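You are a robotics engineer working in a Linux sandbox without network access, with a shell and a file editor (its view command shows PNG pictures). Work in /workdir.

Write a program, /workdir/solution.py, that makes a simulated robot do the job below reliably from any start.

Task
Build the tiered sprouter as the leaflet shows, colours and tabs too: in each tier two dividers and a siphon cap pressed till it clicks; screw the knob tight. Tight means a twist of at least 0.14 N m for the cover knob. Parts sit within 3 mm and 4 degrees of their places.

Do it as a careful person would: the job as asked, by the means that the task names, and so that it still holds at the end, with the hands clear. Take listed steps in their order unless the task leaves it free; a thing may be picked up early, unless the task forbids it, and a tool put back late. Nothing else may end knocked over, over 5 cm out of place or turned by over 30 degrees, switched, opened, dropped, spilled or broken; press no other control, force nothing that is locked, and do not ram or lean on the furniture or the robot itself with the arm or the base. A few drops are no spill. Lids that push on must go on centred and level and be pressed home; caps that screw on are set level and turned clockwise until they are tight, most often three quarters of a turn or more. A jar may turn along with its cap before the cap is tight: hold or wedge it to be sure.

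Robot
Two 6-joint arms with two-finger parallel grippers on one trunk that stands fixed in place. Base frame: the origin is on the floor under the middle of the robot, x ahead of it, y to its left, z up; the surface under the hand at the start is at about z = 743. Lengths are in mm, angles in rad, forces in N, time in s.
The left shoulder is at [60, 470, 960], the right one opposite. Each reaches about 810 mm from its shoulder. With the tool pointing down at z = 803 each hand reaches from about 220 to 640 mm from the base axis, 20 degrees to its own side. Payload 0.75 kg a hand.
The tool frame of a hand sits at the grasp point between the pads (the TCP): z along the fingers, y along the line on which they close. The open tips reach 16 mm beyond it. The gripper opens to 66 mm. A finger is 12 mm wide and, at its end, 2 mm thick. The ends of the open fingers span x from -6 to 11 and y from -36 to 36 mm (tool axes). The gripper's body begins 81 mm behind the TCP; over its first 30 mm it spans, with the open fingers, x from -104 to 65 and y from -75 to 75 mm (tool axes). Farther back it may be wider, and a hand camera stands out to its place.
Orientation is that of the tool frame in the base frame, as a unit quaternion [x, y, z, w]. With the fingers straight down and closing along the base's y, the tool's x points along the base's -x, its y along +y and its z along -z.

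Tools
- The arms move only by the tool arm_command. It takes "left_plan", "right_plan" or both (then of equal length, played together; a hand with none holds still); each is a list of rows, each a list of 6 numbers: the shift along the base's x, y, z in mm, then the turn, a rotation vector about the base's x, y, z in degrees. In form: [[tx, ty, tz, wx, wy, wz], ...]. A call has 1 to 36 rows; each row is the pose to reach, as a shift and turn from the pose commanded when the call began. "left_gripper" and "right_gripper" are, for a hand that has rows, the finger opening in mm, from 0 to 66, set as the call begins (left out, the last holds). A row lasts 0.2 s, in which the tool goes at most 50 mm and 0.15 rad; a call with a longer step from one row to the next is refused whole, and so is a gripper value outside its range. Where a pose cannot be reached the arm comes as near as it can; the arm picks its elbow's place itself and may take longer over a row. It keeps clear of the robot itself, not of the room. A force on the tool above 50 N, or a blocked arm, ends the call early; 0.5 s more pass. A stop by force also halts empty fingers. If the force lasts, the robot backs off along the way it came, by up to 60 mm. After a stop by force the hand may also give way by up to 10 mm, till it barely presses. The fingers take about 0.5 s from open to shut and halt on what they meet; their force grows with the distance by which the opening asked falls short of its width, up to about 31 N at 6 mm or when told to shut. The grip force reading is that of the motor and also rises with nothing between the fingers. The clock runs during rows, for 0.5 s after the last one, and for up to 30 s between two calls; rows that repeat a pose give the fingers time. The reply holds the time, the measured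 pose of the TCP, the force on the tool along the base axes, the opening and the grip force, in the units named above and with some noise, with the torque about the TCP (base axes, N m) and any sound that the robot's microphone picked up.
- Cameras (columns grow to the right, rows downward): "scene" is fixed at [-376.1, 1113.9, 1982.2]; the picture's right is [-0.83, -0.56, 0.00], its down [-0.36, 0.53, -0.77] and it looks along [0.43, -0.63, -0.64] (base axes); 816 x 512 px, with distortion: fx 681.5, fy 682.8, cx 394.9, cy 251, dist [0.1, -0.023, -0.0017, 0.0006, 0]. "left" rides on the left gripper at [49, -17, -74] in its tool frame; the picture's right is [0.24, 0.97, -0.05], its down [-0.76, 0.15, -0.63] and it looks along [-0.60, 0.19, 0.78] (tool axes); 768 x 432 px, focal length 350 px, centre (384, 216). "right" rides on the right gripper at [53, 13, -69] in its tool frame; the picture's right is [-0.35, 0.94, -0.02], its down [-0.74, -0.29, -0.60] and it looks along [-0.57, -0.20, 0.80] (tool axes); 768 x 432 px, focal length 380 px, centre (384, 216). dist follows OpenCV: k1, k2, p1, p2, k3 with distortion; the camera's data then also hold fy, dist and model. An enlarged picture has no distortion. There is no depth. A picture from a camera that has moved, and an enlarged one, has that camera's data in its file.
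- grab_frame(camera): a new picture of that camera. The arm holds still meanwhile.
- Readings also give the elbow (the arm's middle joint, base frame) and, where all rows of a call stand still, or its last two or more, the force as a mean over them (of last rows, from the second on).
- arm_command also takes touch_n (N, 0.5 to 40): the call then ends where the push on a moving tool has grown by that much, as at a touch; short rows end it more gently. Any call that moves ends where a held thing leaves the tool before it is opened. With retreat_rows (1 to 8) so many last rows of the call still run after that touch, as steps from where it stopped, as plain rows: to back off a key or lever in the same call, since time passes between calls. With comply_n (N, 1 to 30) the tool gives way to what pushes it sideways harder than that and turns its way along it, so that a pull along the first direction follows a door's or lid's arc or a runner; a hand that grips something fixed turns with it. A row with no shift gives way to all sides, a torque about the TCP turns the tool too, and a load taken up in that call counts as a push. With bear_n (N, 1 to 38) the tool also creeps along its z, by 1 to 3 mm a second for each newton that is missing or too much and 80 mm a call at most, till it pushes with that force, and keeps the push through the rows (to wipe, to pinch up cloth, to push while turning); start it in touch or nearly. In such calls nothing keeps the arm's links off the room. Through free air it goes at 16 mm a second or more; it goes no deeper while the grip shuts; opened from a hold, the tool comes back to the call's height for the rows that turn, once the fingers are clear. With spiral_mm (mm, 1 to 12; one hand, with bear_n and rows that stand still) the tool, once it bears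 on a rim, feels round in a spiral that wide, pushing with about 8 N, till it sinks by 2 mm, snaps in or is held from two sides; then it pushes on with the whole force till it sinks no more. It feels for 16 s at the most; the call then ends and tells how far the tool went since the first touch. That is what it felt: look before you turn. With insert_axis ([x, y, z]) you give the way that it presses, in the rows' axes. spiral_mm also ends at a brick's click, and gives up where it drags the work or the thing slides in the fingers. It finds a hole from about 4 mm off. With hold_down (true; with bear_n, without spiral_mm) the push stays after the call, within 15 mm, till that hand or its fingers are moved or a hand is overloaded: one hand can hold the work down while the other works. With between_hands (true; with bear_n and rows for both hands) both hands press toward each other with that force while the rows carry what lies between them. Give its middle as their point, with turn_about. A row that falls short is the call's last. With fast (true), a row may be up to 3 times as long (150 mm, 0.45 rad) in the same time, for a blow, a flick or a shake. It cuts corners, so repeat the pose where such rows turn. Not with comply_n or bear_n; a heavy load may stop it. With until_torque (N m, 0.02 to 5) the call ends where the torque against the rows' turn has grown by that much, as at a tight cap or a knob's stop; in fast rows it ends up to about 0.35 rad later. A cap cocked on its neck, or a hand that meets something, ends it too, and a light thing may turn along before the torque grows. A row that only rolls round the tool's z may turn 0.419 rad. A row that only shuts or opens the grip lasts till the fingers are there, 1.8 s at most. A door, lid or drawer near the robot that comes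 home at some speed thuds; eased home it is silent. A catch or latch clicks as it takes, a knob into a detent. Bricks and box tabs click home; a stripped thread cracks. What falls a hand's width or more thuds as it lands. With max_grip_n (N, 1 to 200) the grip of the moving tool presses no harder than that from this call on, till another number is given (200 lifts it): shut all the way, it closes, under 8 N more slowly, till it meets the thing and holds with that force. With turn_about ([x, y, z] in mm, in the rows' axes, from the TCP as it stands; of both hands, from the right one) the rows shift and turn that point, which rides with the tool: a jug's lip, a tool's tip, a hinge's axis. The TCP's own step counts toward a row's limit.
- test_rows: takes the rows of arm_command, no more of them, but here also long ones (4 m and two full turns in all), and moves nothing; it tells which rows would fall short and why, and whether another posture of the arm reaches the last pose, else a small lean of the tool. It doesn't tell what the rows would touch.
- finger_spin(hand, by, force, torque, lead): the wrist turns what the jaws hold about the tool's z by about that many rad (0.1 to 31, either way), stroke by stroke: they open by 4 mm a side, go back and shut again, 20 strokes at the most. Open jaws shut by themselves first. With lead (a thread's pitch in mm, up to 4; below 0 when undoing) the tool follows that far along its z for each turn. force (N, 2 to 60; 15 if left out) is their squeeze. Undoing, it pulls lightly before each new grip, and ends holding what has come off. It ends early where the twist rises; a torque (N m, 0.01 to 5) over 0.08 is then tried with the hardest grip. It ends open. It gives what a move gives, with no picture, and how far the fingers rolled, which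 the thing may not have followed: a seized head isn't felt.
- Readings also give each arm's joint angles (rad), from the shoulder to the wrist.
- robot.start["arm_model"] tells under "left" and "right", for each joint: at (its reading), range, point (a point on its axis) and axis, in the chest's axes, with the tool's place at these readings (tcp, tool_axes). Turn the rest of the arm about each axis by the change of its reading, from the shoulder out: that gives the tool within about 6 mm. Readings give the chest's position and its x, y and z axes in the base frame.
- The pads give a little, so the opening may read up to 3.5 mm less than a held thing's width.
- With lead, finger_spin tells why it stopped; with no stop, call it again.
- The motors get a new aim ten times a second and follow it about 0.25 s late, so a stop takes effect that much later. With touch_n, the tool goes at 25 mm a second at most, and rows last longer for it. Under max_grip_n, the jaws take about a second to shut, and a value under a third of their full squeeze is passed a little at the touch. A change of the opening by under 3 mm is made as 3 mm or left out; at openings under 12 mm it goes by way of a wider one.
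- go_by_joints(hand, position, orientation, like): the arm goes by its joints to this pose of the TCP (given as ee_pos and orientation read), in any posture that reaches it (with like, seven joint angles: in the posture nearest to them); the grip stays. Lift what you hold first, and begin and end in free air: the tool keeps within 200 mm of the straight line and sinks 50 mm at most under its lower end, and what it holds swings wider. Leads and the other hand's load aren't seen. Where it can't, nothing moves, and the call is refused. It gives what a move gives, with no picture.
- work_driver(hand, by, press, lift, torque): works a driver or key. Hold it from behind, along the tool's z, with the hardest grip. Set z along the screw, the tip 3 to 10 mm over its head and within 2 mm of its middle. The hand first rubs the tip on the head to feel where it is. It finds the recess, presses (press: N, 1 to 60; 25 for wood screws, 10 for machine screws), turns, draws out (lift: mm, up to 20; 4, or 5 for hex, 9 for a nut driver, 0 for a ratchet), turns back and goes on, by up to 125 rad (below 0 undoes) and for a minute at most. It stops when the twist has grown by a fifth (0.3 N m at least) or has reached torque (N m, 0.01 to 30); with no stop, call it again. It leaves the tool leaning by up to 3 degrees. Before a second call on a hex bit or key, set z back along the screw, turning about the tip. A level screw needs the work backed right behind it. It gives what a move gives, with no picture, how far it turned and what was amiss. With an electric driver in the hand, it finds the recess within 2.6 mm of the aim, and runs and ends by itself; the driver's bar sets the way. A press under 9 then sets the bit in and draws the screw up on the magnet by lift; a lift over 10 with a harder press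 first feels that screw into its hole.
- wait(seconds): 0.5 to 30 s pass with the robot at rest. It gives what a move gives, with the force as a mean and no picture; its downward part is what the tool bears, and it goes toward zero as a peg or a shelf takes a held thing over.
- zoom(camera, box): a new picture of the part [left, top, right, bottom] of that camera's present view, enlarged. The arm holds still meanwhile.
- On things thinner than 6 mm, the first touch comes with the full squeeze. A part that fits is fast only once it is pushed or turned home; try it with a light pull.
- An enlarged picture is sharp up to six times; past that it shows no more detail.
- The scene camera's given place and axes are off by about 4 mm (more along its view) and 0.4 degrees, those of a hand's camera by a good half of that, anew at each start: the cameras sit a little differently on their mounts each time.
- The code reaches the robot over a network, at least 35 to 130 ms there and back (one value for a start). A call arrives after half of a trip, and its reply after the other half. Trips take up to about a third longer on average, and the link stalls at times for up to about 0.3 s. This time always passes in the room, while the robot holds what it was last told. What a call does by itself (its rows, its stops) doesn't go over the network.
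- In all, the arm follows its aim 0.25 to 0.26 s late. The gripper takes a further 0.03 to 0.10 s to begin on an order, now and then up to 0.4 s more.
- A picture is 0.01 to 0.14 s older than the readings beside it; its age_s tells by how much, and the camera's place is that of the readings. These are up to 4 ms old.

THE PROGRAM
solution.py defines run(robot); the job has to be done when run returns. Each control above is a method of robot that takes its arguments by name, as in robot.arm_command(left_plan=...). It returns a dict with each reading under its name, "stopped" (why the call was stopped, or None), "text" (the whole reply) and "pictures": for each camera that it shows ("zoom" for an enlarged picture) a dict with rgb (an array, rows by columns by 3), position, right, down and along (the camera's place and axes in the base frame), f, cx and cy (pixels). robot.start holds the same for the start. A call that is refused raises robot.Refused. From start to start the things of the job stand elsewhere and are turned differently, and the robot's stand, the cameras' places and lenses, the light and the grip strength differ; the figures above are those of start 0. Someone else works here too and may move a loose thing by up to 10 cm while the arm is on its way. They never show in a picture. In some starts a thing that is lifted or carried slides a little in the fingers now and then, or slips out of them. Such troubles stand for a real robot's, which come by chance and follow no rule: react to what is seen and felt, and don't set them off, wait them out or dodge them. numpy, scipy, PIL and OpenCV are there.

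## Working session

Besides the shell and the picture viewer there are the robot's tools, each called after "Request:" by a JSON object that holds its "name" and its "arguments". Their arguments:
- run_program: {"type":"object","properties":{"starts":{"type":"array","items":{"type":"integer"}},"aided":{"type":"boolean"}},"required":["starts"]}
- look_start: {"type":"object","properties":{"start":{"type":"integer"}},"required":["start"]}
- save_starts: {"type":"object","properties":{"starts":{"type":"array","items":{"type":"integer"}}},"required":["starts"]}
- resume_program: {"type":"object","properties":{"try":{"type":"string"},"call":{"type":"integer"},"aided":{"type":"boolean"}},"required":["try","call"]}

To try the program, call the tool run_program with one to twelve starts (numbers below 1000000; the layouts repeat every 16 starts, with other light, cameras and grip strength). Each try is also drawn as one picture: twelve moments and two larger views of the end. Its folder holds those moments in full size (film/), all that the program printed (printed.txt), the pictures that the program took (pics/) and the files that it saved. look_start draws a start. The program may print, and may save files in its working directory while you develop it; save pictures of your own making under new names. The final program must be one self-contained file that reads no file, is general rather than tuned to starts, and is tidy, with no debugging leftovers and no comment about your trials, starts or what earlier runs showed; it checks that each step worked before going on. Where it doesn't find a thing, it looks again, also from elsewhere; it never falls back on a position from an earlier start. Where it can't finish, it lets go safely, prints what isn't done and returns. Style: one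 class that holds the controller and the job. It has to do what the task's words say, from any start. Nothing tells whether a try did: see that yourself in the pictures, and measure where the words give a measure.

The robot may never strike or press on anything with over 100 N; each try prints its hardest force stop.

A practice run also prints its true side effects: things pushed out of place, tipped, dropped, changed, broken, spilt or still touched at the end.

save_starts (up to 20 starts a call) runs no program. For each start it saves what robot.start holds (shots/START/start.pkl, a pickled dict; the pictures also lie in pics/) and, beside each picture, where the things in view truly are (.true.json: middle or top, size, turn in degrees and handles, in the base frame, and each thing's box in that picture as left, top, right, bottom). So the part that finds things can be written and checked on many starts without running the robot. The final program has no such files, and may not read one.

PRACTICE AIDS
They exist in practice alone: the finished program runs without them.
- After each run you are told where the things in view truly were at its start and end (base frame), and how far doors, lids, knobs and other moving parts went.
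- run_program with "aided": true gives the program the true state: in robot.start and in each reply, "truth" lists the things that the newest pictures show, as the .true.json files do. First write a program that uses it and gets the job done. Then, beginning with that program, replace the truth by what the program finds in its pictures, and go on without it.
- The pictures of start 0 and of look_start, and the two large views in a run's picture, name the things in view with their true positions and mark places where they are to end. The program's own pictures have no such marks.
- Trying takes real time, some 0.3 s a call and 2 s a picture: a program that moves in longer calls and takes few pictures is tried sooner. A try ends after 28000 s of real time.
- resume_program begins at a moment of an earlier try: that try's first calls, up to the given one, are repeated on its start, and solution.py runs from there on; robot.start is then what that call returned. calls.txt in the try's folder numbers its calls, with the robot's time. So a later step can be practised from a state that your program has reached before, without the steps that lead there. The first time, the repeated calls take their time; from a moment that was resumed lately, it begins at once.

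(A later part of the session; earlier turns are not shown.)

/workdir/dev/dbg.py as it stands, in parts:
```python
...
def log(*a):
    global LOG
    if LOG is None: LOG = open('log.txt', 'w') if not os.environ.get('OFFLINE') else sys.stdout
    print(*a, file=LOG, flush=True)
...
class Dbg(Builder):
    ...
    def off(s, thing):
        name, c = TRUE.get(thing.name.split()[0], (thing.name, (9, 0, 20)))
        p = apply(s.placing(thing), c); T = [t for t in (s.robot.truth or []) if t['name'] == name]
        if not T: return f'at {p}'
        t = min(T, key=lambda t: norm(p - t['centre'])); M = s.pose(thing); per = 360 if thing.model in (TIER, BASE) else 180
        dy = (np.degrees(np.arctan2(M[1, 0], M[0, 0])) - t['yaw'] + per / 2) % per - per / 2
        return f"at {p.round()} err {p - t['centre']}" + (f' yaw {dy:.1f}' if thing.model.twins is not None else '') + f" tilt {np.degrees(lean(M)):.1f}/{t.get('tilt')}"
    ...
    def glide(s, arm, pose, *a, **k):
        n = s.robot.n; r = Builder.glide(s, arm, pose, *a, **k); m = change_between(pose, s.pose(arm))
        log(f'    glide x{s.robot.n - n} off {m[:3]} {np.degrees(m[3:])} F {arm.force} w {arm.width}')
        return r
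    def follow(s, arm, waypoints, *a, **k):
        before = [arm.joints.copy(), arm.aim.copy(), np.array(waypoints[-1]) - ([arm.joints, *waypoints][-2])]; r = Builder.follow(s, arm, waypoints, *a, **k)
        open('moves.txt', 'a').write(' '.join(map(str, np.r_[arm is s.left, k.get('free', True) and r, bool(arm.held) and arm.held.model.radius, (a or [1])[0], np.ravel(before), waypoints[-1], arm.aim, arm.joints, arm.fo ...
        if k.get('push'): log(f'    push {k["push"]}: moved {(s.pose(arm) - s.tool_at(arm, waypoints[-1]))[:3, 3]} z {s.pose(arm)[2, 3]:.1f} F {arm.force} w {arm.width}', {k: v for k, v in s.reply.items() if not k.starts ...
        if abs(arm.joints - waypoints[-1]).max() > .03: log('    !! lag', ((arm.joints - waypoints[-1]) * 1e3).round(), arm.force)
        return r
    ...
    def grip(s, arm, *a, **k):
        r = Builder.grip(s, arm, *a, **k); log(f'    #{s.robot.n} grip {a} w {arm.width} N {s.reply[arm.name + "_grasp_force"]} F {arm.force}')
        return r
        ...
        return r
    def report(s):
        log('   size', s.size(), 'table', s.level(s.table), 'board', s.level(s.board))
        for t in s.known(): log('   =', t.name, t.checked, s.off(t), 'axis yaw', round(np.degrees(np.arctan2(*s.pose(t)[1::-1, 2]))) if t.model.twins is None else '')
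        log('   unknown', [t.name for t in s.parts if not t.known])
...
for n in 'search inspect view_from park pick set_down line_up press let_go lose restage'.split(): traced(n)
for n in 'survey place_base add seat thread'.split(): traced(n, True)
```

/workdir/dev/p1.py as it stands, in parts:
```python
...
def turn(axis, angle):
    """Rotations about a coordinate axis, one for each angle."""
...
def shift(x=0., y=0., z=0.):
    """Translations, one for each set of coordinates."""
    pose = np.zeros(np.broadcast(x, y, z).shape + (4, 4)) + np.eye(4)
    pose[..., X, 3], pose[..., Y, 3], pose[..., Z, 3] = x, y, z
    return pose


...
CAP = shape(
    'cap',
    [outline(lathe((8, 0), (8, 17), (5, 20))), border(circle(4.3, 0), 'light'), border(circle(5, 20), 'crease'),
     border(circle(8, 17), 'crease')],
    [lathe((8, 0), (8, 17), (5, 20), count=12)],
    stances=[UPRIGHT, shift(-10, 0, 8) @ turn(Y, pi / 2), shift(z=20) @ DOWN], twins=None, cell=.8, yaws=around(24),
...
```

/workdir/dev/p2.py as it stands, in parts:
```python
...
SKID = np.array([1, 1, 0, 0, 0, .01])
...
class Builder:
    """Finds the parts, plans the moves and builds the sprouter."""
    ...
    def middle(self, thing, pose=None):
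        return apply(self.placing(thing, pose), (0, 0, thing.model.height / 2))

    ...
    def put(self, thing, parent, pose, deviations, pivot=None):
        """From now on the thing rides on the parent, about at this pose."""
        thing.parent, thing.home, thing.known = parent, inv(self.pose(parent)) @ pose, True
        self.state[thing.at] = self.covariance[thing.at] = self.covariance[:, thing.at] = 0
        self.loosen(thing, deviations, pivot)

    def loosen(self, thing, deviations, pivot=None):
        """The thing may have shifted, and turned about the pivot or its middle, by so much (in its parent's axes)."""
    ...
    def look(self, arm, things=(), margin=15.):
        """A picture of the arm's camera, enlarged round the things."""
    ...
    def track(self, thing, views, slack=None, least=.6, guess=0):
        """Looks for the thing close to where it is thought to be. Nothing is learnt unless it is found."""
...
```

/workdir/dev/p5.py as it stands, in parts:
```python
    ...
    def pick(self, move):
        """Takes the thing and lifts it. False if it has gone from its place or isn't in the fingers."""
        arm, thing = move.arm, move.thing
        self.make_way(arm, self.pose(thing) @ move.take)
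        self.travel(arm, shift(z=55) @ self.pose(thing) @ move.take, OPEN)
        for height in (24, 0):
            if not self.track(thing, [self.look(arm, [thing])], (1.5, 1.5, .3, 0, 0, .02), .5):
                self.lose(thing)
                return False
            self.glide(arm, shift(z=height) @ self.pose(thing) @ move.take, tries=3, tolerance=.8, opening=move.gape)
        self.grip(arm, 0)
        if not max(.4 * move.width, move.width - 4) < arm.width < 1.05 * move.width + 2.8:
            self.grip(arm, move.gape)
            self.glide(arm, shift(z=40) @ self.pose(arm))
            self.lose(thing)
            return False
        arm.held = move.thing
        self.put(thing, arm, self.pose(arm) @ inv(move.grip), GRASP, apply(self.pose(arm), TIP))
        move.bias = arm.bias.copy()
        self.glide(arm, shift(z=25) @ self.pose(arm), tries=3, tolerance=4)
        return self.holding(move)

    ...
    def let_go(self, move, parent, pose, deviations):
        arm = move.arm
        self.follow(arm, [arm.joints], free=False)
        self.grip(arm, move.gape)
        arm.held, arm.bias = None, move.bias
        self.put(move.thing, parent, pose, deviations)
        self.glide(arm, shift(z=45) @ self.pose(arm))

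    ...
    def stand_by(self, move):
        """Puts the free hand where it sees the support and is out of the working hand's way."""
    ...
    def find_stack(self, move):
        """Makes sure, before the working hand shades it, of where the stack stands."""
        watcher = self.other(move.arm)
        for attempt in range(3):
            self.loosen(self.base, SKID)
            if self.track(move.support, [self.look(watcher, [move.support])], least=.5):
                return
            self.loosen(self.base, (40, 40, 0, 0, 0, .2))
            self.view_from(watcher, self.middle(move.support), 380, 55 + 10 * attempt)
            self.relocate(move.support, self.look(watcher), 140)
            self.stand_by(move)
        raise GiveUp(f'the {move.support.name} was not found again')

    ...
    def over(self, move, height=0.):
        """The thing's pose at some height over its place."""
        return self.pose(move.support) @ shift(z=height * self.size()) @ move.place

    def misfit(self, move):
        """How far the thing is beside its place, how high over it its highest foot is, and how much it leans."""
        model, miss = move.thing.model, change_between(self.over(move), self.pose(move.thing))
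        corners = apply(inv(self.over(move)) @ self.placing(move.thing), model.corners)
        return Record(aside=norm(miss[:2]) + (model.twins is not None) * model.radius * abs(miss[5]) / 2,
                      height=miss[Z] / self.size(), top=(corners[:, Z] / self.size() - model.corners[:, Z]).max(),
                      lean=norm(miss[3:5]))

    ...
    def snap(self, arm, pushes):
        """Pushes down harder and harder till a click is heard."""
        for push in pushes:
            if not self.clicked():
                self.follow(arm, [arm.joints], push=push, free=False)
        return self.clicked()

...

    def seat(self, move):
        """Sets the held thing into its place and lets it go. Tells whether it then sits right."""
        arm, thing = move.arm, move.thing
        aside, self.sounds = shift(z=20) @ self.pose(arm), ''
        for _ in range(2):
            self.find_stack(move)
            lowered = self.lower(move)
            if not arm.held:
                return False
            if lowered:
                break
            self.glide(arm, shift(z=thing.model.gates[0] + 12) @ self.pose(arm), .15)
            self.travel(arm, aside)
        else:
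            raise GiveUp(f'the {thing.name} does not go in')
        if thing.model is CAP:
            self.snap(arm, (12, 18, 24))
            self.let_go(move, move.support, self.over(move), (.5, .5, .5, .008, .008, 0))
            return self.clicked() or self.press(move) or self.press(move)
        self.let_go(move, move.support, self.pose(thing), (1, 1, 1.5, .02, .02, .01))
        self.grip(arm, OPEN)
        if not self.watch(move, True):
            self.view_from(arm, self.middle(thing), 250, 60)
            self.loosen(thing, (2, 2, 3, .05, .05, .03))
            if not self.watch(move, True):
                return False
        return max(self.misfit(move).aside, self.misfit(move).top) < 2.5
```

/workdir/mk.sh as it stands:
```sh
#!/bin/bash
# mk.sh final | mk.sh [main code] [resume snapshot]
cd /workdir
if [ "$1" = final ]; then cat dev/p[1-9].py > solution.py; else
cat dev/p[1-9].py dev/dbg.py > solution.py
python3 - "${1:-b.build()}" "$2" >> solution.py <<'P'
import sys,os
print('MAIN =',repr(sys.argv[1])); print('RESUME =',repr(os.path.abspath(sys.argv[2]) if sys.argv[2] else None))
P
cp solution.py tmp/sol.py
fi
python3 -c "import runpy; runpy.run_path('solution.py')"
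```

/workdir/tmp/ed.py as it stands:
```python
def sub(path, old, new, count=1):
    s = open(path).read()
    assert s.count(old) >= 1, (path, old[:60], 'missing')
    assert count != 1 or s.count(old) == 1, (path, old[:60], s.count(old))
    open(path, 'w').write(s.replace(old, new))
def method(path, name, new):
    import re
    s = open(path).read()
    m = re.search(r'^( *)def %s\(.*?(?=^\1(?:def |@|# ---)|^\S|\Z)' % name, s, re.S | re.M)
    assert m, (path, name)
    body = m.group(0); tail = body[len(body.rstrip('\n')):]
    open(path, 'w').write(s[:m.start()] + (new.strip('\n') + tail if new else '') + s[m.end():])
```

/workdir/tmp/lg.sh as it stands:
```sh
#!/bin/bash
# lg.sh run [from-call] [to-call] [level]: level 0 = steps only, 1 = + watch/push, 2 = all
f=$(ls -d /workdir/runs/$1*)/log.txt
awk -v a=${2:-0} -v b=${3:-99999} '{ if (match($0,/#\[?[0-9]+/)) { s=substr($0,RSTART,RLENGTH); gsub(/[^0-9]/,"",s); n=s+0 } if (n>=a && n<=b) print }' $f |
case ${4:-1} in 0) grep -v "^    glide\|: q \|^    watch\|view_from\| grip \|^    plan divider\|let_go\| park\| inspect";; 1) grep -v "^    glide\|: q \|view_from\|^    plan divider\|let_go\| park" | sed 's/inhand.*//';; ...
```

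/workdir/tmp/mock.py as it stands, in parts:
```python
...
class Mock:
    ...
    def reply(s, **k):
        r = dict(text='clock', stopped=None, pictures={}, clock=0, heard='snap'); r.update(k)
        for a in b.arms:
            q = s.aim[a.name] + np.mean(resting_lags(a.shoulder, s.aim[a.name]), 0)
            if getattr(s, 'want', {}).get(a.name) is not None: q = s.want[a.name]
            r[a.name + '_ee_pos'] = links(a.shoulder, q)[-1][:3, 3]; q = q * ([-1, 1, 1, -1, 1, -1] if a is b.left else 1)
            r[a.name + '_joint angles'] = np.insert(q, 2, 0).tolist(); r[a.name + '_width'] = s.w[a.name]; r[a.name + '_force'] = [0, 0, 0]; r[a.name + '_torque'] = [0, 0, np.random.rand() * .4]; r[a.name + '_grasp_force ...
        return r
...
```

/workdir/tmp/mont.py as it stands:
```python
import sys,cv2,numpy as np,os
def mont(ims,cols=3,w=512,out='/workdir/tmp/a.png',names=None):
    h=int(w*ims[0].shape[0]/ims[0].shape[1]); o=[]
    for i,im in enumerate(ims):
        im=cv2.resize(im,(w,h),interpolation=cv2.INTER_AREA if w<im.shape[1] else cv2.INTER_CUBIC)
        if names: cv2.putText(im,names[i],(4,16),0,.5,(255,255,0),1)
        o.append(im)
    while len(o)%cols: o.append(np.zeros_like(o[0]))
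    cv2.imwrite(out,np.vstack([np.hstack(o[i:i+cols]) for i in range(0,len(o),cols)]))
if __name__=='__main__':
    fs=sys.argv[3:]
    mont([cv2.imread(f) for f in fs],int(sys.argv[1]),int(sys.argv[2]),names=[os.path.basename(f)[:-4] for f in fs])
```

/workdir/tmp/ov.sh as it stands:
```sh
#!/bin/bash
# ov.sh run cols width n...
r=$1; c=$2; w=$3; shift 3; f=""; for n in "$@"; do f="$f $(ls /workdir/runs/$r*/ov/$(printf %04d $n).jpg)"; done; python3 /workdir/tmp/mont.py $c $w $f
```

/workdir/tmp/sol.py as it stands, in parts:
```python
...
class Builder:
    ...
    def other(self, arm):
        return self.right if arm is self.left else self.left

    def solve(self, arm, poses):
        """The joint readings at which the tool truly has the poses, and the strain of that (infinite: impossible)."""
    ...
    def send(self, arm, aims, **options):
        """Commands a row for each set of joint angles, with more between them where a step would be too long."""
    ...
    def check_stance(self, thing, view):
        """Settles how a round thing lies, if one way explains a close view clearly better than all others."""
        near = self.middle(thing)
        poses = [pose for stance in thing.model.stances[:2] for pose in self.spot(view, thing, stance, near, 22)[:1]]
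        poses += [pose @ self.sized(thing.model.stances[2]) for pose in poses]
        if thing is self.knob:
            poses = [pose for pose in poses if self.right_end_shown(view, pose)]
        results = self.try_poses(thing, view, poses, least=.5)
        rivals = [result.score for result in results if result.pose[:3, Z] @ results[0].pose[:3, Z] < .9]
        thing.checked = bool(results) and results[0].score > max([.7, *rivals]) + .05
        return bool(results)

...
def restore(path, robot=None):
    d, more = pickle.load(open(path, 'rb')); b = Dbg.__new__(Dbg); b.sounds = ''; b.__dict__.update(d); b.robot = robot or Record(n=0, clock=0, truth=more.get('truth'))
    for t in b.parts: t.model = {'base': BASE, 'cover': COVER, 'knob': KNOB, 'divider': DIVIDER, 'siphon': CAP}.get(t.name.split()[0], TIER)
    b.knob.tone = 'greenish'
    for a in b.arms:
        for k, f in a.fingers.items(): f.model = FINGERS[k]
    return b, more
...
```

```bash
cd /workdir && tmp/lg.sh 031 0 9999 2 | grep -v "glide\| grip (\|watch"
```

```text
  #[843, 844] rl knob: q 0.82 sc 0.85 sh 0.70 su 1 at [349.  40. 920.] err [ 1.3 -1.   2.1] tilt 0.5/1
  #[843, 844] rl cover: q 0.91 sc 0.92 sh 0.91 su 11 at [350.  40. 899.] err [1.7 0.5 0.9] yaw 0.5 tilt 0.2/1
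relax T 0.00 q5 2.81 lag -0 h 5.1 aside 0.5 [-2.3  1.5 -0.2] 0.01 None
regrip T 0.00 q5 -2.70 lag 2 h 5.6 aside 1.9 [ 1.8 -3.3  3.5] -0.02 None
  #[851, 852] rl knob: q 0.52 sc 0.63 sh 0.76 su 9 at [348.  38. 919.] err [ 1.4 -2.   2. ] tilt 10.5/0
  searched  #[851, 852] rl knob: q 0.61 sc 0.74 sh 0.76 su 1 at [349.  39. 919.] err [ 1.6 -1.3  1.8] tilt 2.2/0
  #[851, 852] rl cover: q 0.97 sc 0.97 sh 0.90 su 7 at [349.  39. 899.] err [ 1.8 -1.3  1.9] yaw 0.5 tilt 0.2/0
    push 8: moved [-0.   0.2 -0. ] z 930.7 F [ 4.2 -4.8  9.9] w 29.0 {'stopped': None}
push T 0.00 q5 -2.70 lag 2 h 4.9 aside 0.6 [ 4.2 -4.8  9.9] 0.03 None
turn T 4.48 q5 1.76 lag -15 h 4.8 aside 2.6 [ 2.6 -3.2  5.1] 0.04 None
turn T 5.32 q5 2.60 lag -12 h 4.6 aside 2.3 [ 0.6 -2.6  4.7] 0.08 None
relax T 5.32 q5 2.60 lag 1 h 4.5 aside 2.3 [-2.7  3.2 -0.1] -0.01 None
regrip T 5.32 q5 -2.70 lag 4 h 2.9 aside 3.1 [-0.2  3.6  0. ] 0.02 None
  #[878, 879] rl knob: q 0.55 sc 0.69 sh 0.77 su 13 at [347.  39. 916.] err [-0.3 -2.2 -0.5] tilt 12.4/0
  searched  #[878, 879] rl knob: q 0.62 sc 0.74 sh 0.74 su 9 at [348.  40. 918.] err [ 1.1 -1.   1.1] tilt 1.2/0
  #[878, 879] rl cover: q 0.98 sc 0.98 sh 0.89 su 4 at [348.  40. 899.] err [ 1.4 -1.2  1.9] yaw 0.5 tilt 0.2/0
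    push 8: moved [ 0.1  0.  -0.1] z 928.7 F [-1.5  3.2  4.2] w 29.0 {'stopped': None}
push T 5.32 q5 -2.70 lag 4 h 4.1 aside 0.3 [-1.5  3.2  4.2] 0.0 None
turn T 7.00 q5 -1.04 lag -16 h 4.3 aside 3.2 [ 1.3 -0.5  6.3] 0.04 None
turn T 10.64 q5 2.60 lag -10 h 3.6 aside 3.8 [-3.1  0.5  6.1] 0.05 None
relax T 10.64 q5 2.61 lag 1 h 3.6 aside 3.9 [-1.7  1.4  3.8] 0.05 None
regrip T 10.64 q5 -2.70 lag 2 h 1.6 aside 5.1 [-1.1  2.5  0.8] -0.01 None
  #[905, 906] rl knob: q 0.58 sc 0.71 sh 0.77 su 27 at [342.  36. 918.] err [-0.2 -3.7  1.8] tilt 16.1/0
  searched  #[905, 906] rl knob: q 0.60 sc 0.72 sh 0.78 su 8 at [344.  38. 917.] err [ 1.6 -1.7  0.9] tilt 8.0/0
  #[905, 906] rl cover: q 0.96 sc 0.98 sh 0.89 su 96 at [344.  39. 899.] err [ 1.8 -1.4  1.8] yaw 0.1 tilt 0.2/0
  #[905, 906] rl cover: q 0.97 sc 0.98 sh 0.89 su 11 at [344.  39. 899.] err [ 1.5 -1.4  1.8] yaw -0.1 tilt 0.2/0
    push 8: moved [ 0.2 -0.1 -0.1] z 926.0 F [-1.1  3.1  4.5] w 28.7 {'stopped': None}
push T 10.64 q5 -2.70 lag 2 h 3.6 aside 1.1 [-1.1  3.1  4.5] -0.03 None
turn T 15.96 q5 2.61 lag -8 h 2.9 aside 4.1 [-3.6  1.6  5.8] 0.07 None
relax T 15.96 q5 2.61 lag 2 h 2.8 aside 4.2 [ 1.7 -4.3  5.2] -0.05 None
regrip T 15.96 q5 -2.70 lag 2 h 1.0 aside 5.4 [-1.3  3.2  0. ] -0.02 None
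  #[932, 933] rl knob: q 0.61 sc 0.73 sh 0.81 su 16 at [338.  36. 917.] err [-0.  -2.6  1.7] tilt 19.3/0
  #[932, 933] rl cover: q 0.96 sc 0.98 sh 0.88 su 87 at [339.  38. 899.] err [ 1.1 -1.1  1.7] yaw 0.8 tilt 0.2/0
  #[932, 933] rl cover: q 0.96 sc 0.98 sh 0.88 su 17 at [339.  38. 899.] err [ 1.  -1.   1.7] yaw 0.6 tilt 0.2/0
    push 8: moved [ 0.2 -0.1 -0.1] z 922.8 F [ 3.6 -3.5 10.5] w 28.4 {'stopped': None}
push T 15.96 q5 -2.70 lag 2 h 2.8 aside 2.3 [ 3.6 -3.5 10.5] -0.03 None
turn T 16.52 q5 -2.16 lag -13 h 2.7 aside 2.3 [ 2.9 -2.9  5.4] 0.03 None
turn T 17.08 q5 -1.60 lag -14 h 2.8 aside 2.5 [ 1.8 -0.1  7.3] 0.07 None
turn T 17.36 q5 -1.32 lag -13 h 3.0 aside 2.5 [ 4.4 -5.2  8.5] 0.06 None
turn T 21.28 q5 2.61 lag -8 h 2.2 aside 4.5 [-2.5  0.4  5.7] -0.01 None
relax T 21.28 q5 2.61 lag 1 h 2.1 aside 4.7 [-2.  -0.6  4. ] 0.01 None
regrip T 21.28 q5 -2.70 lag 2 h 0.9 aside 5.2 [-0.8  1.6 -0.5] 0.01 None
  #[959, 960] rl knob: q 0.57 sc 0.71 sh 0.82 su 4 at [334.  37. 915.] err [ 0.5 -1.3  1.3] tilt 20.4/0
  searched  #[959, 960] rl knob: q 0.62 sc 0.74 sh 0.83 su 3 at [335.  37. 915.] err [ 0.9 -0.7  1. ] tilt 28.9/0
  #[959, 960] rl cover: q 0.96 sc 0.97 sh 0.88 su 75 at [335.  37. 899.] err [ 1.  -0.9  1.6] yaw 0.7 tilt 0.2/0
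  #[959, 960] rl cover: q 0.97 sc 0.98 sh 0.88 su 16 at [335.  37. 899.] err [ 1.  -0.8  1.6] yaw 0.6 tilt 0.2/0
    push 8: moved [ 0.3 -0.  -0.2] z 920.7 F [ 3.5 -5.1 13.7] w 28.4 {'stopped': None}
push T 21.28 q5 -2.70 lag 2 h 3.0 aside 4.4 [ 3.5 -5.1 13.7] 0.0 None
turn T 21.84 q5 -2.16 lag -13 h 3.0 aside 4.2 [ 2.8 -1.8  6.2] 0.06 None
turn T 22.40 q5 -1.60 lag -13 h 3.1 aside 4.4 [ 1.  -0.7  7.3] 0.06 None
turn T 23.24 q5 -0.76 lag -15 h 3.1 aside 3.2 [ 4.  -4.1 11.7] 0.08 None
turn T 23.80 q5 -0.20 lag -13 h 3.1 aside 1.2 [ 2.7 -5.9  6.5] 0.05 None
turn T 24.64 q5 0.64 lag -13 h 3.2 aside 1.7 [-0.9 -2.7  5.7] 0.04 None
turn T 26.60 q5 2.61 lag -6 h 1.6 aside 6.7 [-3.2  1.9  5.7] 0.04 None
relax T 26.60 q5 2.61 lag 2 h 1.5 aside 6.8 [-1.  -1.2  3.9] 0.0 None
regrip T 26.60 q5 -2.71 lag 1 h -0.1 aside 7.3 [-5.   7.2 -0.2] 0.02 None
  #[986, 987] rl knob: q 0.56 sc 0.69 sh 0.84 su 4 at [331.  37. 915.] err [ 1.5 -1.1  1.9] tilt 33.1/0
  searched  #[986, 987] rl knob: q 0.56 sc 0.69 sh 0.84 su 2 at [331.  37. 915.] err [ 1.4 -1.1  2. ] tilt 33.1/0
  #[986, 987] rl cover: q 0.97 sc 0.98 sh 0.87 su 59 at [331.  37. 899.] err [ 1.2 -1.3  1.6] yaw 0.7 tilt 0.2/0
  #[986, 987] rl cover: q 0.97 sc 0.98 sh 0.87 su 5 at [331.  37. 899.] err [ 1.1 -1.3  1.6] yaw 0.6 tilt 0.2/0
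    push 8: moved [ 0.3 -0.2  0. ] z 917.8 F [ 1.3 -0.3  5.6] w 28.4 {'stopped': None}
push T 26.60 q5 -2.71 lag 1 h 3.2 aside 4.8 [ 1.3 -0.3  5.6] -0.01 None
turn T 30.80 q5 1.48 lag -17 h 2.0 aside 6.0 [-6.7  4.   4.9] 0.18 None
  #[1004, 1005] rl knob: q 0.63 sc 0.72 sh 0.84 su 12 at [331.  42. 919.] err [2.9 1.5 4.6] tilt 34.7/2
  #[1004, 1005] rl cover: q 0.83 sc 0.87 sh 0.84 su 129 at [330.  40. 899.] err [ 1.6 -0.  -0.2] yaw 0.4 tilt 0.1/2
  #[1004, 1005] rl cover: q 0.81 sc 0.90 sh 0.84 su 32 at [330.  40. 899.] err [ 1.6  0.1 -0.2] yaw 0.0 tilt 0.2/2
fine T 30.84 q5 1.52 lag -12 h 6.7 aside 3.9 [-4.8  1.1  4.4] 0.14 None
fine T 30.88 q5 1.56 lag -14 h 6.7 aside 3.9 [-3.9  1.1  4.8] 0.17 None
fine T 30.92 q5 1.60 lag -17 h 6.6 aside 4.1 [-4.   1.4  3.9] 0.19 None
fine T 30.96 q5 1.64 lag -13 h 6.4 aside 4.2 [-4.4  0.5  3.9] 0.19 None
fine T 31.00 q5 1.68 lag -13 h 6.1 aside 4.4 [-3.1 -0.4  3.6] 0.2 None
fine T 31.04 q5 1.72 lag -15 h 6.1 aside 4.3 [-4.9  1.1  4. ] 0.24 None
fine T 31.08 q5 1.76 lag -18 h 6.0 aside 4.2 [-4.   1.   3.2] 0.26 None
fine T 31.12 q5 1.80 lag -16 h 5.9 aside 4.3 [-4.7  1.9  4.7] 0.28 None
  #[1014, 1015] rl knob: q 0.46 sc 0.63 sh 0.83 su 12 at [332.  37. 916.] err [ 5.3 -1.5  3.4] tilt 39.0/1
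  searched  #[1014, 1015] rl knob: q 0.46 sc 0.63 sh 0.83 su 10 at [332.  37. 916.] err [ 5.3 -1.5  3.3] tilt 39.3/1
END 1015 1391.9 cpu 10.248492315
```

```bash
cd /workdir && ls runs/031_start0 runs/031_start0/pics | head -30; python3 - <<'E'
import sys,os; sys.path.insert(0,'tmp'); os.chdir('tmp')
from vw import *
b,more=restore('/workdir/runs/031_start0/snap/1015.pkl')
for t in more['truth']:
    if 'cover' in t['name'] or 'base' in t['name']: print(t)
E
tail -3 runs/031_start0/calls.txt | cut -c1-300; tmp/ov.sh 031 2 640 986 987 1014 1015
```

```text
runs/031_start0:
calls.txt
film
film.png
log.txt
moves.txt
ov
pics
printed.txt
snap
solution.py

runs/031_start0/pics:
1001_zoom.json
1001_zoom.png
1002_zoom.json
1002_zoom.png
1028_zoom.json
1028_zoom.png
1029_zoom.json
1029_zoom.png
1056_zoom.json
1056_zoom.png
1057_zoom.json
1057_zoom.png
1074_zoom.json
1074_zoom.png
1075_left.json
1075_left.png
1084_zoom.json
{'name': 'sprouter base', 'centre': [326.0, 35.0, 765.0], 'size': [156.0, 118.0, 42.0], 'yaw': 133.0, 'tilt': 0, 'foot_top_z': [743.0, 786.0]}
{'name': 'sprouter cover', 'centre': [327.0, 39.0, 898.0], 'size': [150.0, 110.0, 31.0], 'yaw': -47.0, 'tilt': 1, 'foot_top_z': [882.0, 914.0]}
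{'name': 'cover knob', 'centre': [327.0, 39.0, 913.0], 'size': [30.0, 30.0, 19.0], 'yaw': 36.0, 'tilt': 1, 'foot_top_z': [903.0, 923.0]}
1013 1391.9 s arm_command
1014 1392.0 s zoom
1015 1392.1 s grab_frame
```

View /workdir/tmp/a.png

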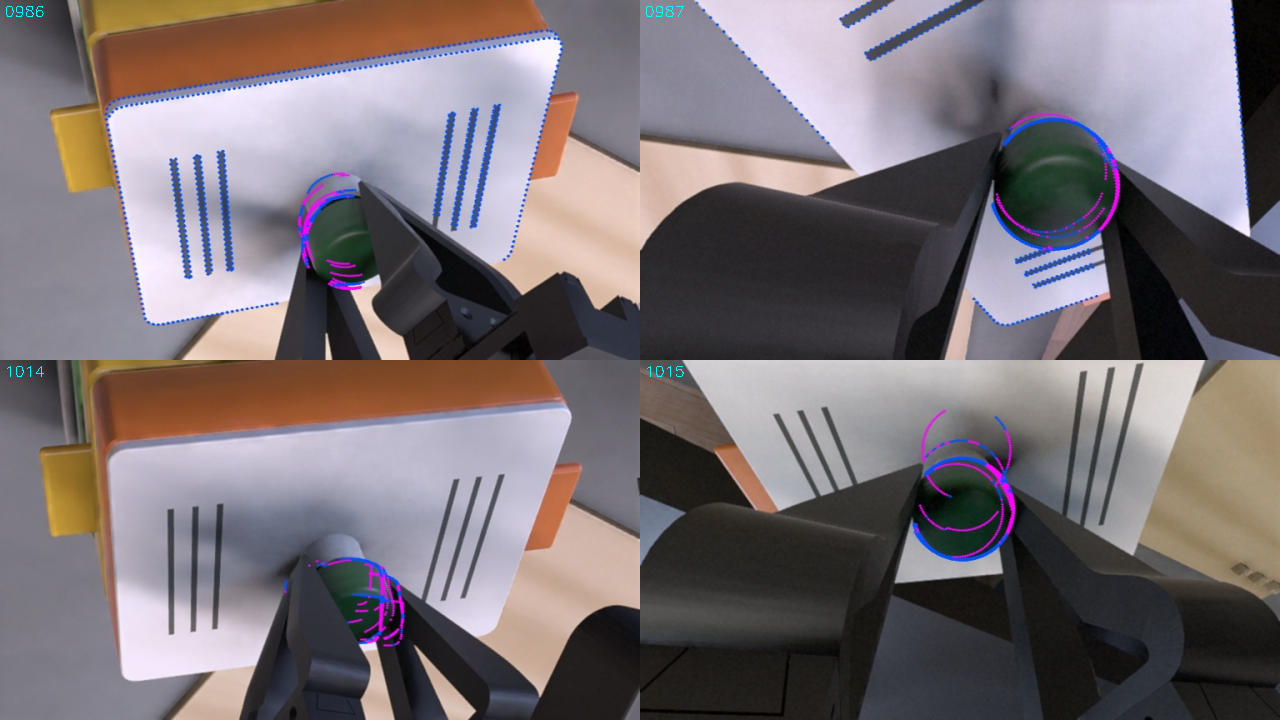

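```bash
cd /workdir && python3 - <<'E'
import sys; sys.path.insert(0,'tmp')
from ed import *
sub('dev/p5.py',"    def seat(self, move):",'''    def watch_knob(self, move):
        """Measures how high the knob stands on its stud, and the cover to the base. False if the knob isn't seen."""
        views = [self.look(self.other(move.arm), [self.base, self.cover, self.knob], 20), self.look(move.arm)]
        for slack in (.5, 3, 10):
            self.loosen(self.base, slack * SKID)
            if self.track(self.cover, views, (1.5, 1.5, .2, .002, .002, .01)):
                break
        self.track(self.base, views[:1], least=.5)
        return self.track(self.knob, views, (.1, .1, 1, 0, 0, 0), .5)

    def shear(self):
        """The shift that would bring the cover straight over the base."""
        return (self.pose(self.base) - self.pose(self.cover))[:3, 3] * (1, 1, 0)

    def take_knob(self, move, roll):
        """Grips the knob on its stud with the wrist at this roll, drawing it a little toward the base's middle."""
        arm, shear = move.arm, self.shear()
        pose = shift(*shear / max(2, norm(shear))) @ self.over(move, self.misfit(move).height) @ move.grip
        self.follow(arm, [np.r_[arm.joints[:5], roll]])
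        self.glide(arm, pose @ turn(Z, roll - self.solve(arm, pose)[0][5]), tries=4, tolerance=.6)
        self.grip(arm, 0)

    def release(self, move):
        self.follow(move.arm, [move.arm.joints], free=False)
        self.grip(move.arm, move.gape)

    def roll(self, arm, angle):
        """Turns the wrist clockwise and returns the twist that is felt."""
        self.send(arm, [arm.aim + (0, 0, 0, 0, 0, angle)])
        return self.reply[f'{arm.name}_torque'][Z]

    def stroke(self, move):
        """Turns the knob as far as the wrist goes, in short steps when its seat is near. True once it resists."""
        arm = move.arm
        step = 2 * ROLL / (3 if self.misfit(move).height > 2.8 else 24)
        self.follow(arm, [arm.joints], push=6, free=False)
        for _ in range(round((ROLL - arm.joints[5]) / step)):
            if self.roll(arm, step) > .09 and np.mean([self.roll(arm, .02) for _ in range(2)]) > .09:
                return True
        return False

    def tighten(self, move):
        """Twists the seated knob, bearing down so that the stack does not turn along. True once it is tight."""
        twists = [0, 0]
        for push in (14, 20, 26):
            self.follow(move.arm, [move.arm.joints], push=push, free=False)
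            for _ in range(3):
                twists.append(self.roll(move.arm, .035))
                if np.mean(twists[-2:]) > 2 * TIGHT:
                    return True
        return np.mean(twists[-4:]) > 1.5 * TIGHT

    def screw(self, move):
        """Screws down the knob, which is held on its stud, stroke by stroke. False if it has come off."""
        arm = move.arm
        arm.held = None
        self.put(self.knob, self.cover, self.over(move, self.misfit(move).height), (.3, .3, 1, .01, .01, 0))
        for _ in range(14):
            tight = self.stroke(move) and self.tighten(move)
            self.release(move)
            if not (self.watch_knob(move) or tight):
                break
            if tight:
                break
            self.take_knob(move, -ROLL)
        self.glide(arm, shift(z=45) @ self.pose(arm))
        return tight

    def seat(self, move):''')
sub('dev/p5.py',"""        self.follow(arm, [arm.joints], free=False)
        self.grip(arm, move.gape)
        arm.held, arm.bias = None, move.bias""","""        self.release(move)
        arm.held, arm.bias = None, move.bias""")
sub('dev/p5.py',"""            return False
        for push in (2, 6, 10):""","""            return False
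        if move.thing is self.knob:
            return True
        for push in (2, 6, 10):""")
sub('dev/p5.py',"""        if thing.model is CAP:
            self.snap(""","""        if thing is self.knob:
            return self.screw(move)
        if thing.model is CAP:
            self.snap(""")
sub('dev/p6.py',"""            self.stand_by(move)
""","""            if move.thing is self.knob:
                move.place = move.place @ turn(Z, ROLL + self.solve(move.arm, move.goal @ move.grip)[0][5])
            self.stand_by(move)
""")
sub('dev/p2.py',"SKID =","ROLL, TIGHT = 2.65, .14\nSKID =")
sub('dev/dbg.py',"    def report(s):","""    def roll(s, arm, a):
        r = Builder.roll(s, arm, a)
        if r > .08 or a > 1: log(f'    #{s.robot.n} roll {a:.2f} q5 {arm.joints[5]:.2f} T {r} F {arm.force} z {s.pose(arm)[2, 3]:.1f}', s.reply.get('heard') or '')
        return r
    def watch_knob(s, move):
        r = Builder.watch_knob(s, move); T = {t['name']: t for t in s.robot.truth or []}
        log(f'    watch_knob {r} h {s.misfit(move).height:.1f} shear {s.shear()[:2]} tool off {(s.pose(move.arm) - s.over(move) @ move.grip)[:3, 3]}', np.subtract(T['sprouter base']['centre'], T['sprouter cover']['centre'])[:2] + .9 * s.pose(s.base)[:2, 1] if T else '')
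        return r
    def report(s):""")
sub('dev/dbg.py',"'survey place_base add seat thread'","'survey place_base add seat thread screw stroke tighten'")
E
./mk.sh "b.knob.checked=False; b.add([b.knob],b.cover,shift(z=21))" runs/028_start0/snap/knob_0805.pkl && python3 tmp/mock.py | tail -3
```

```text
mock ok 37
```

Request:
{"name": "resume_program", "arguments": {"try": "028_start0", "call": 805, "aided": true}}

```text
start 0: the program ran to its end; ended at 1375 s after 167 calls; force stops 0; side effects: none; picture: runs/032_start0/film.png
truly, at the start (base frame, mm): sprouter base middle [462.0, 69.0, 765.0], turned 125.0 degrees; green tier middle [489.0, 279.0, 772.0], turned 101.0 degrees; bed divider middle [414.0, -337.0, 764.0], turned 106.0 degrees; bed divider middle [419.0, -367.0, 764.0], turned 97.0 degrees; yellow tier middle [376.0, -219.0, 772.0], turned 115.0 degrees; bed divider middle [417.0, -414.0, 764.0], turned 99.0 degrees; bed divider middle [555.0, -330.0, 764.0], turned 99.0 degrees; orange tier middle [534.0, -190.0, 772.0], turned -73.0 degrees; bed divider middle [554.0, -377.0, 764.0], turned 105.0 degrees; bed divider middle [570.0, -402.0, 764.0], turned 101.0 degrees; sprouter cover middle [358.0, 253.0, 767.0], turned -78.0 degrees; siphon cap middle [483.0, 399.0, 760.0], turned -14.0 degrees; siphon cap middle [481.0, 463.0, 760.0], turned 129.0 degrees; siphon cap middle [340.0, 431.0, 760.0], turned -74.0 degrees; cover knob middle [285.0, 352.0, 761.0], turned -162.0 degrees; divider board middle [467.0, -269.0, 753.0], turned -81.0 degrees
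truly, at the end (base frame, mm): sprouter base middle [349.0, 38.0, 765.0], turned 151.0 degrees; green tier middle [341.0, 43.0, 800.0], turned 151.0 degrees; yellow tier middle [356.0, 34.0, 834.0], turned -29.0 degrees; orange tier middle [341.0, 44.0, 868.0], turned 150.0 degrees; sprouter cover middle [348.0, 39.0, 897.0], turned -31.0 degrees; cover knob middle [348.0, 39.0, 912.0], turned 52.0 degrees; siphon board middle [416.0, 314.0, 748.0], turned -79.0 degrees; divider board middle [467.0, -269.0, 753.0], turned -81.0 degrees; sprouter leaflet middle [753.0, 31.0, 876.0], turned -78.0 degrees
```

```bash
cd /workdir && tmp/lg.sh 032 818 9999 2 | grep -v "glide\| grip (\|knob: q\|cover: q"
```

```text
    watch True off [ 0.4 -2.3 32.2] [-1.5  0.6  0. ] inhand [ 0.4 -0.2 -0.4  0.9 -0.5  0. ]
#820 t=1108 thread . 10
#820 t=1108 line_up . 16 [0.0, 0.0, 0.0] False
    watch True off [ 0.1 -0.8 16.3] [-0.   0.5 -0.1] inhand [ 0.4 -0.3 -0.4  1.2 -0.4  0. ]
    watch True off [-0.5  0.3  8. ] [-0.3 -0.6 -0. ] inhand [ 0.3 -0.2 -0.5  0.9 -1.3  0.1]
#832 t=1119 line_up . 16 [0.0, 0.0, 0.0] True
    watch True off [-2.5 -0.1 17.4] [0.4 1.2 0.3] inhand [ 0.4 -0.2 -0.4  1.1 -0.4  0.1]
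    watch True off [-0.1  0.2  7.8] [-0.1 -0.6 -0.1] inhand [ 0.4 -0.2 -0.5  0.8 -1.2  0.2]
#842 t=1129 screw .
#842 t=1129 stroke .
    push 6: moved [-0.   0.4 -0.9] z 932.5 F [0.5 0.  3.8] w 28.7 {'stopped': None}
    #844 roll 1.77 q5 -0.88 T 0.05 F [-1.2  0.3  4.8] z 932.4 
    #845 roll 1.77 q5 0.89 T 0.04 F [ 1.3 -2.8  5.3] z 932.4 
    #846 roll 1.77 q5 2.66 T 0.09 F [-2.8  3.6  4.1] z 931.6 
  #846 stroke FAILED
  #[849] r base: q 0.75 sc 0.79 sh 0.40 su 3 at [351.  38. 765.] err [ 2.3 -0.1  0.3] yaw -0.0 tilt 0.2/0
    watch_knob True h 5.5 shear [ 1.5 -1.8] tool off [-0.   1.   5.4] [ 0.6 -2.8]
#855 t=1163 stroke .
    push 6: moved [ 0.2 -0.  -0.1] z 931.7 F [ 2.6 -4.2 11.9] w 29.0 {'stopped': None}
    #857 roll 1.77 q5 -0.90 T 0.02 F [ 2.2 -4.6  9.7] z 931.4 
    #858 roll 1.77 q5 0.87 T 0.02 F [ 4.2 -4.1  8.1] z 931.2 
    #859 roll 1.77 q5 2.63 T 0.04 F [ 2.9 -3.5  4.9] z 931.0 
  #859 stroke FAILED
  #[862] r base: q 0.75 sc 0.78 sh 0.40 su 1 at [351.  38. 765.] err [ 2.2 -0.4  0.2] yaw -0.0 tilt 0.2/0
    watch_knob True h 4.7 shear [ 1.5 -2.3] tool off [ 0.2 -0.2  4.9] [ 0.6 -2.8]
#867 t=1195 stroke .
    push 6: moved [ 0.1  0.1 -0. ] z 930.9 F [ 1.9 -2.6  6.4] w 29.0 {'stopped': None}
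    #869 roll 1.77 q5 -0.89 T 0.03 F [ 3.1 -3.8  9.9] z 930.6 
    #870 roll 1.77 q5 0.87 T 0.06 F [-0.9  1.3  3. ] z 930.4 
    #871 roll 1.77 q5 2.64 T 0.04 F [ 3.4 -3.9  4.9] z 930.0 
  #871 stroke FAILED
  #[874] r base: q 0.74 sc 0.79 sh 0.40 su 0 at [351.  38. 765.] err [ 2.3 -0.3  0.2] yaw 0.0 tilt 0.1/0
    watch_knob True h 3.8 shear [ 1.7 -2.4] tool off [ 0.4 -0.3  3.9] [ 0.6 -2.8]
#879 t=1227 stroke .
    push 6: moved [ 0.1 -0.  -0.1] z 930.0 F [-0.6  0.4  5.2] w 29.0 {'stopped': None}
    #881 roll 1.77 q5 -0.90 T 0.04 F [0.5 0.2 3.7] z 929.7 
    #882 roll 1.77 q5 0.87 T 0.04 F [ 4.3 -4.2  9.6] z 929.3 
    #883 roll 1.77 q5 2.63 T 0.04 F [0.  0.1 2.9] z 929.0 
  #883 stroke FAILED
  #[886] r base: q 0.74 sc 0.77 sh 0.40 su 1 at [351.  37. 765.] err [ 2.1 -0.5  0.2] yaw -0.0 tilt 0.1/0
    watch_knob True h 2.8 shear [ 1.7 -2.4] tool off [ 0.3 -0.2  2.9] [ 0.6 -2.8]
#891 t=1258 stroke .
    push 6: moved [-0.   0.2 -0.1] z 928.9 F [ 4.6 -5.6 10.6] w 29.0 {'stopped': None}
    #893 roll 1.77 q5 -0.90 T 0.05 F [ 2.1 -4.1 10.8] z 928.7 
    #894 roll 1.77 q5 0.87 T 0.06 F [ 3.5 -4.4  9.6] z 928.4 
    #895 roll 1.77 q5 2.64 T -0.01 F [ 2.6 -3.9  5. ] z 928.1 
  #895 stroke FAILED
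  #[898] r base: q 0.76 sc 0.80 sh 0.40 su 0 at [351.  38. 765.] err [ 2.3 -0.5  0.2] yaw -0.0 tilt 0.1/0
    watch_knob True h 2.0 shear [ 1.9 -2.8] tool off [ 0.2 -0.2  1.8] [ 0.6 -3.8]
#906 t=1294 stroke .
    push 6: moved [ 0.1 -0.2 -0.1] z 929.7 F [-3.7  4.7  2.1] w 28.7 {'stopped': None}
  #931 stroke FAILED
  #[934] r base: q 0.81 sc 0.79 sh 0.39 su 0 at [351.  37. 765.] err [ 2.2 -0.5  0.2] yaw -0.0 tilt 0.1/0
    watch_knob True h 0.9 shear [ 2.  -2.2] tool off [ 1.3 -0.1  2.4] [ 0.6 -2.8]
#939 t=1340 stroke .
    push 6: moved [-0.   0.2  0. ] z 925.5 F [-0.9  2.5  4.1] w 28.7 {'stopped': None}
    #958 roll 0.22 q5 1.31 T 0.09 F [-4.2  7.9  1.8] z 924.8 
    #959 roll 0.22 q5 1.52 T 0.23 F [-2.3  3.6  0.8] z 924.8 
    #960 roll 0.02 q5 1.54 T 0.21 F [-0.8  1.6  2.7] z 924.8 
    #961 roll 0.02 q5 1.56 T 0.23 F [-2.2  3.3  2.1] z 924.8 
#961 t=1362 tighten .
    push 14: moved [ 0.2  0.2 -0.1] z 924.7 F [ 2.8 -2.7 15.1] w 28.7 {'stopped': None}
    #963 roll 0.04 q5 1.57 T 0.24 F [ 7.1 -8.8 17.8] z 924.7 
    #964 roll 0.04 q5 1.61 T 0.27 F [ 7.7 -9.  19. ] z 924.8 
    #965 roll 0.04 q5 1.64 T 0.29 F [ 7.1 -9.2 18.3] z 924.7 
    push 20: moved [-0.   0.2 -0.1] z 924.6 F [ 6.5 -7.8 24.8] w 28.7 {'stopped': None}
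    #967 roll 0.04 q5 1.65 T 0.31 F [ 6.1 -9.1 24.3] z 924.6 
  #[970] r base: q 0.83 sc 0.80 sh 0.39 su 0 at [351.  38. 765.] err [ 2.2 -0.4  0.2] yaw -0.2 tilt 0.1/0
    watch_knob True h -0.0 shear [ 1.4 -1.3] tool off [ 0.7  0.6 -2. ] [ 0.6 -1.8]
END 972 1375.1 cpu 4.987304671
```

```bash
cd /workdir && cat > tmp/m.py <<'E'
m,=args; arm=m.arm
b.tighten(m); b.release(m); b.watch_knob(m); b.take_knob(m,0); b.follow(arm,[arm.joints],push=24,free=False)
for k in range(16): b.roll(arm,.02 if k<5 else .07)
b.release(m); b.watch_knob(m)
E
./mk.sh "$(cat tmp/m.py)" runs/032_start0/snap/tighten_0961.pkl
```

```text
(no output)
```

Request:
{"name": "resume_program", "arguments": {"try": "032_start0", "call": 961, "aided": true}}

```text
start 0: the program ran to its end; ended at 1398 s after 34 calls; force stops 0; side effects: none; picture: runs/033_start0/film.png
truly, at the start (base frame, mm): sprouter base middle [462.0, 69.0, 765.0], turned 125.0 degrees; green tier middle [489.0, 279.0, 772.0], turned 101.0 degrees; bed divider middle [414.0, -337.0, 764.0], turned 106.0 degrees; bed divider middle [419.0, -367.0, 764.0], turned 97.0 degrees; yellow tier middle [376.0, -219.0, 772.0], turned 115.0 degrees; bed divider middle [417.0, -414.0, 764.0], turned 99.0 degrees; bed divider middle [555.0, -330.0, 764.0], turned 99.0 degrees; orange tier middle [534.0, -190.0, 772.0], turned -73.0 degrees; bed divider middle [554.0, -377.0, 764.0], turned 105.0 degrees; bed divider middle [570.0, -402.0, 764.0], turned 101.0 degrees; sprouter cover middle [358.0, 253.0, 767.0], turned -78.0 degrees; siphon cap middle [483.0, 399.0, 760.0], turned -14.0 degrees; siphon cap middle [481.0, 463.0, 760.0], turned 129.0 degrees; siphon cap middle [340.0, 431.0, 760.0],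 turned -74.0 degrees; cover knob middle [285.0, 352.0, 761.0], turned -162.0 degrees; divider board middle [467.0, -269.0, 753.0], turned -81.0 degrees
truly, at the end (base frame, mm): sprouter base middle [349.0, 38.0, 765.0], turned 151.0 degrees; green tier middle [341.0, 43.0, 800.0], turned 151.0 degrees; yellow tier middle [356.0, 34.0, 834.0], turned -30.0 degrees; orange tier middle [341.0, 43.0, 868.0], turned 150.0 degrees; sprouter cover middle [349.0, 38.0, 897.0], turned -30.0 degrees; cover knob middle [349.0, 38.0, 912.0], turned 48.0 degrees; siphon board middle [416.0, 314.0, 748.0], turned -79.0 degrees; divider board middle [467.0, -269.0, 753.0], turned -81.0 degrees; sprouter leaflet middle [753.0, 31.0, 876.0], turned -78.0 degrees
```

```bash
cd /workdir && tmp/lg.sh 033 818 9999 2 | grep "roll\|watch_k"
```

```text
    #963 roll 0.04 q5 1.57 T 0.21 F [ 2.3 -3.3 17.1] z 924.7 
    #964 roll 0.04 q5 1.61 T 0.26 F [ 6.9 -9.2 20.1] z 924.8 
    #965 roll 0.04 q5 1.64 T 0.3 F [ 7.3 -9.6 19.3] z 924.7 
    #967 roll 0.04 q5 1.65 T 0.28 F [ 6.3 -8.9 23.7] z 924.6 
    watch_knob True h 0.0 shear [ 1.4 -1.4] tool off [ 0.7  0.6 -2. ] [ 0.6 -1.8]
    #976 roll 0.02 q5 -0.00 T 0.22 F [-0.7  2.3 21.4] z 927.0 
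    #977 roll 0.02 q5 0.01 T 0.23 F [-1.5  1.  21.4] z 927.0 
    #978 roll 0.02 q5 0.04 T 0.26 F [-2.5  0.5 20.2] z 927.0 
    #979 roll 0.02 q5 0.05 T 0.28 F [-1.5  1.2 19.7] z 927.0 
    #980 roll 0.02 q5 0.07 T 0.26 F [-1.5  0.8 19.7] z 927.0 
    #981 roll 0.07 q5 0.13 T 0.44 F [-1.3  1.1 17.9] z 926.5 
    #982 roll 0.07 q5 0.21 T 0.38 F [ 3.1 -6.4 23.7] z 925.4 
    #983 roll 0.07 q5 0.27 T 0.43 F [ 2.9 -5.8 19.7] z 924.8 
    #984 roll 0.07 q5 0.34 T 0.41 F [ 2.4 -5.3 18.7] z 924.2 
    #985 roll 0.07 q5 0.42 T 0.32 F [ 1.4 -2.8 18.8] z 923.4 
    #986 roll 0.07 q5 0.49 T 0.26 F [ 1.1 -3.8 17.6] z 922.6 
    #987 roll 0.07 q5 0.56 T 0.39 F [-1.7  1.1 16.1] z 922.1 
    #988 roll 0.07 q5 0.62 T 0.34 F [-2.2  1.4 15.9] z 921.5 
    #989 roll 0.07 q5 0.68 T 0.6 F [ 1.5 -4.5 18.8] z 921.1 
    #990 roll 0.07 q5 0.75 T 0.61 F [ 0.2 -2.1 21.3] z 920.6 
    #991 roll 0.07 q5 0.83 T 0.56 F [-0.3 -0.5 21.4] z 920.6 
    watch_knob True h -0.1 shear [ 1.  -0.1] tool off [ 0.3  3.  -6. ] [-0.4 -0.8]
```

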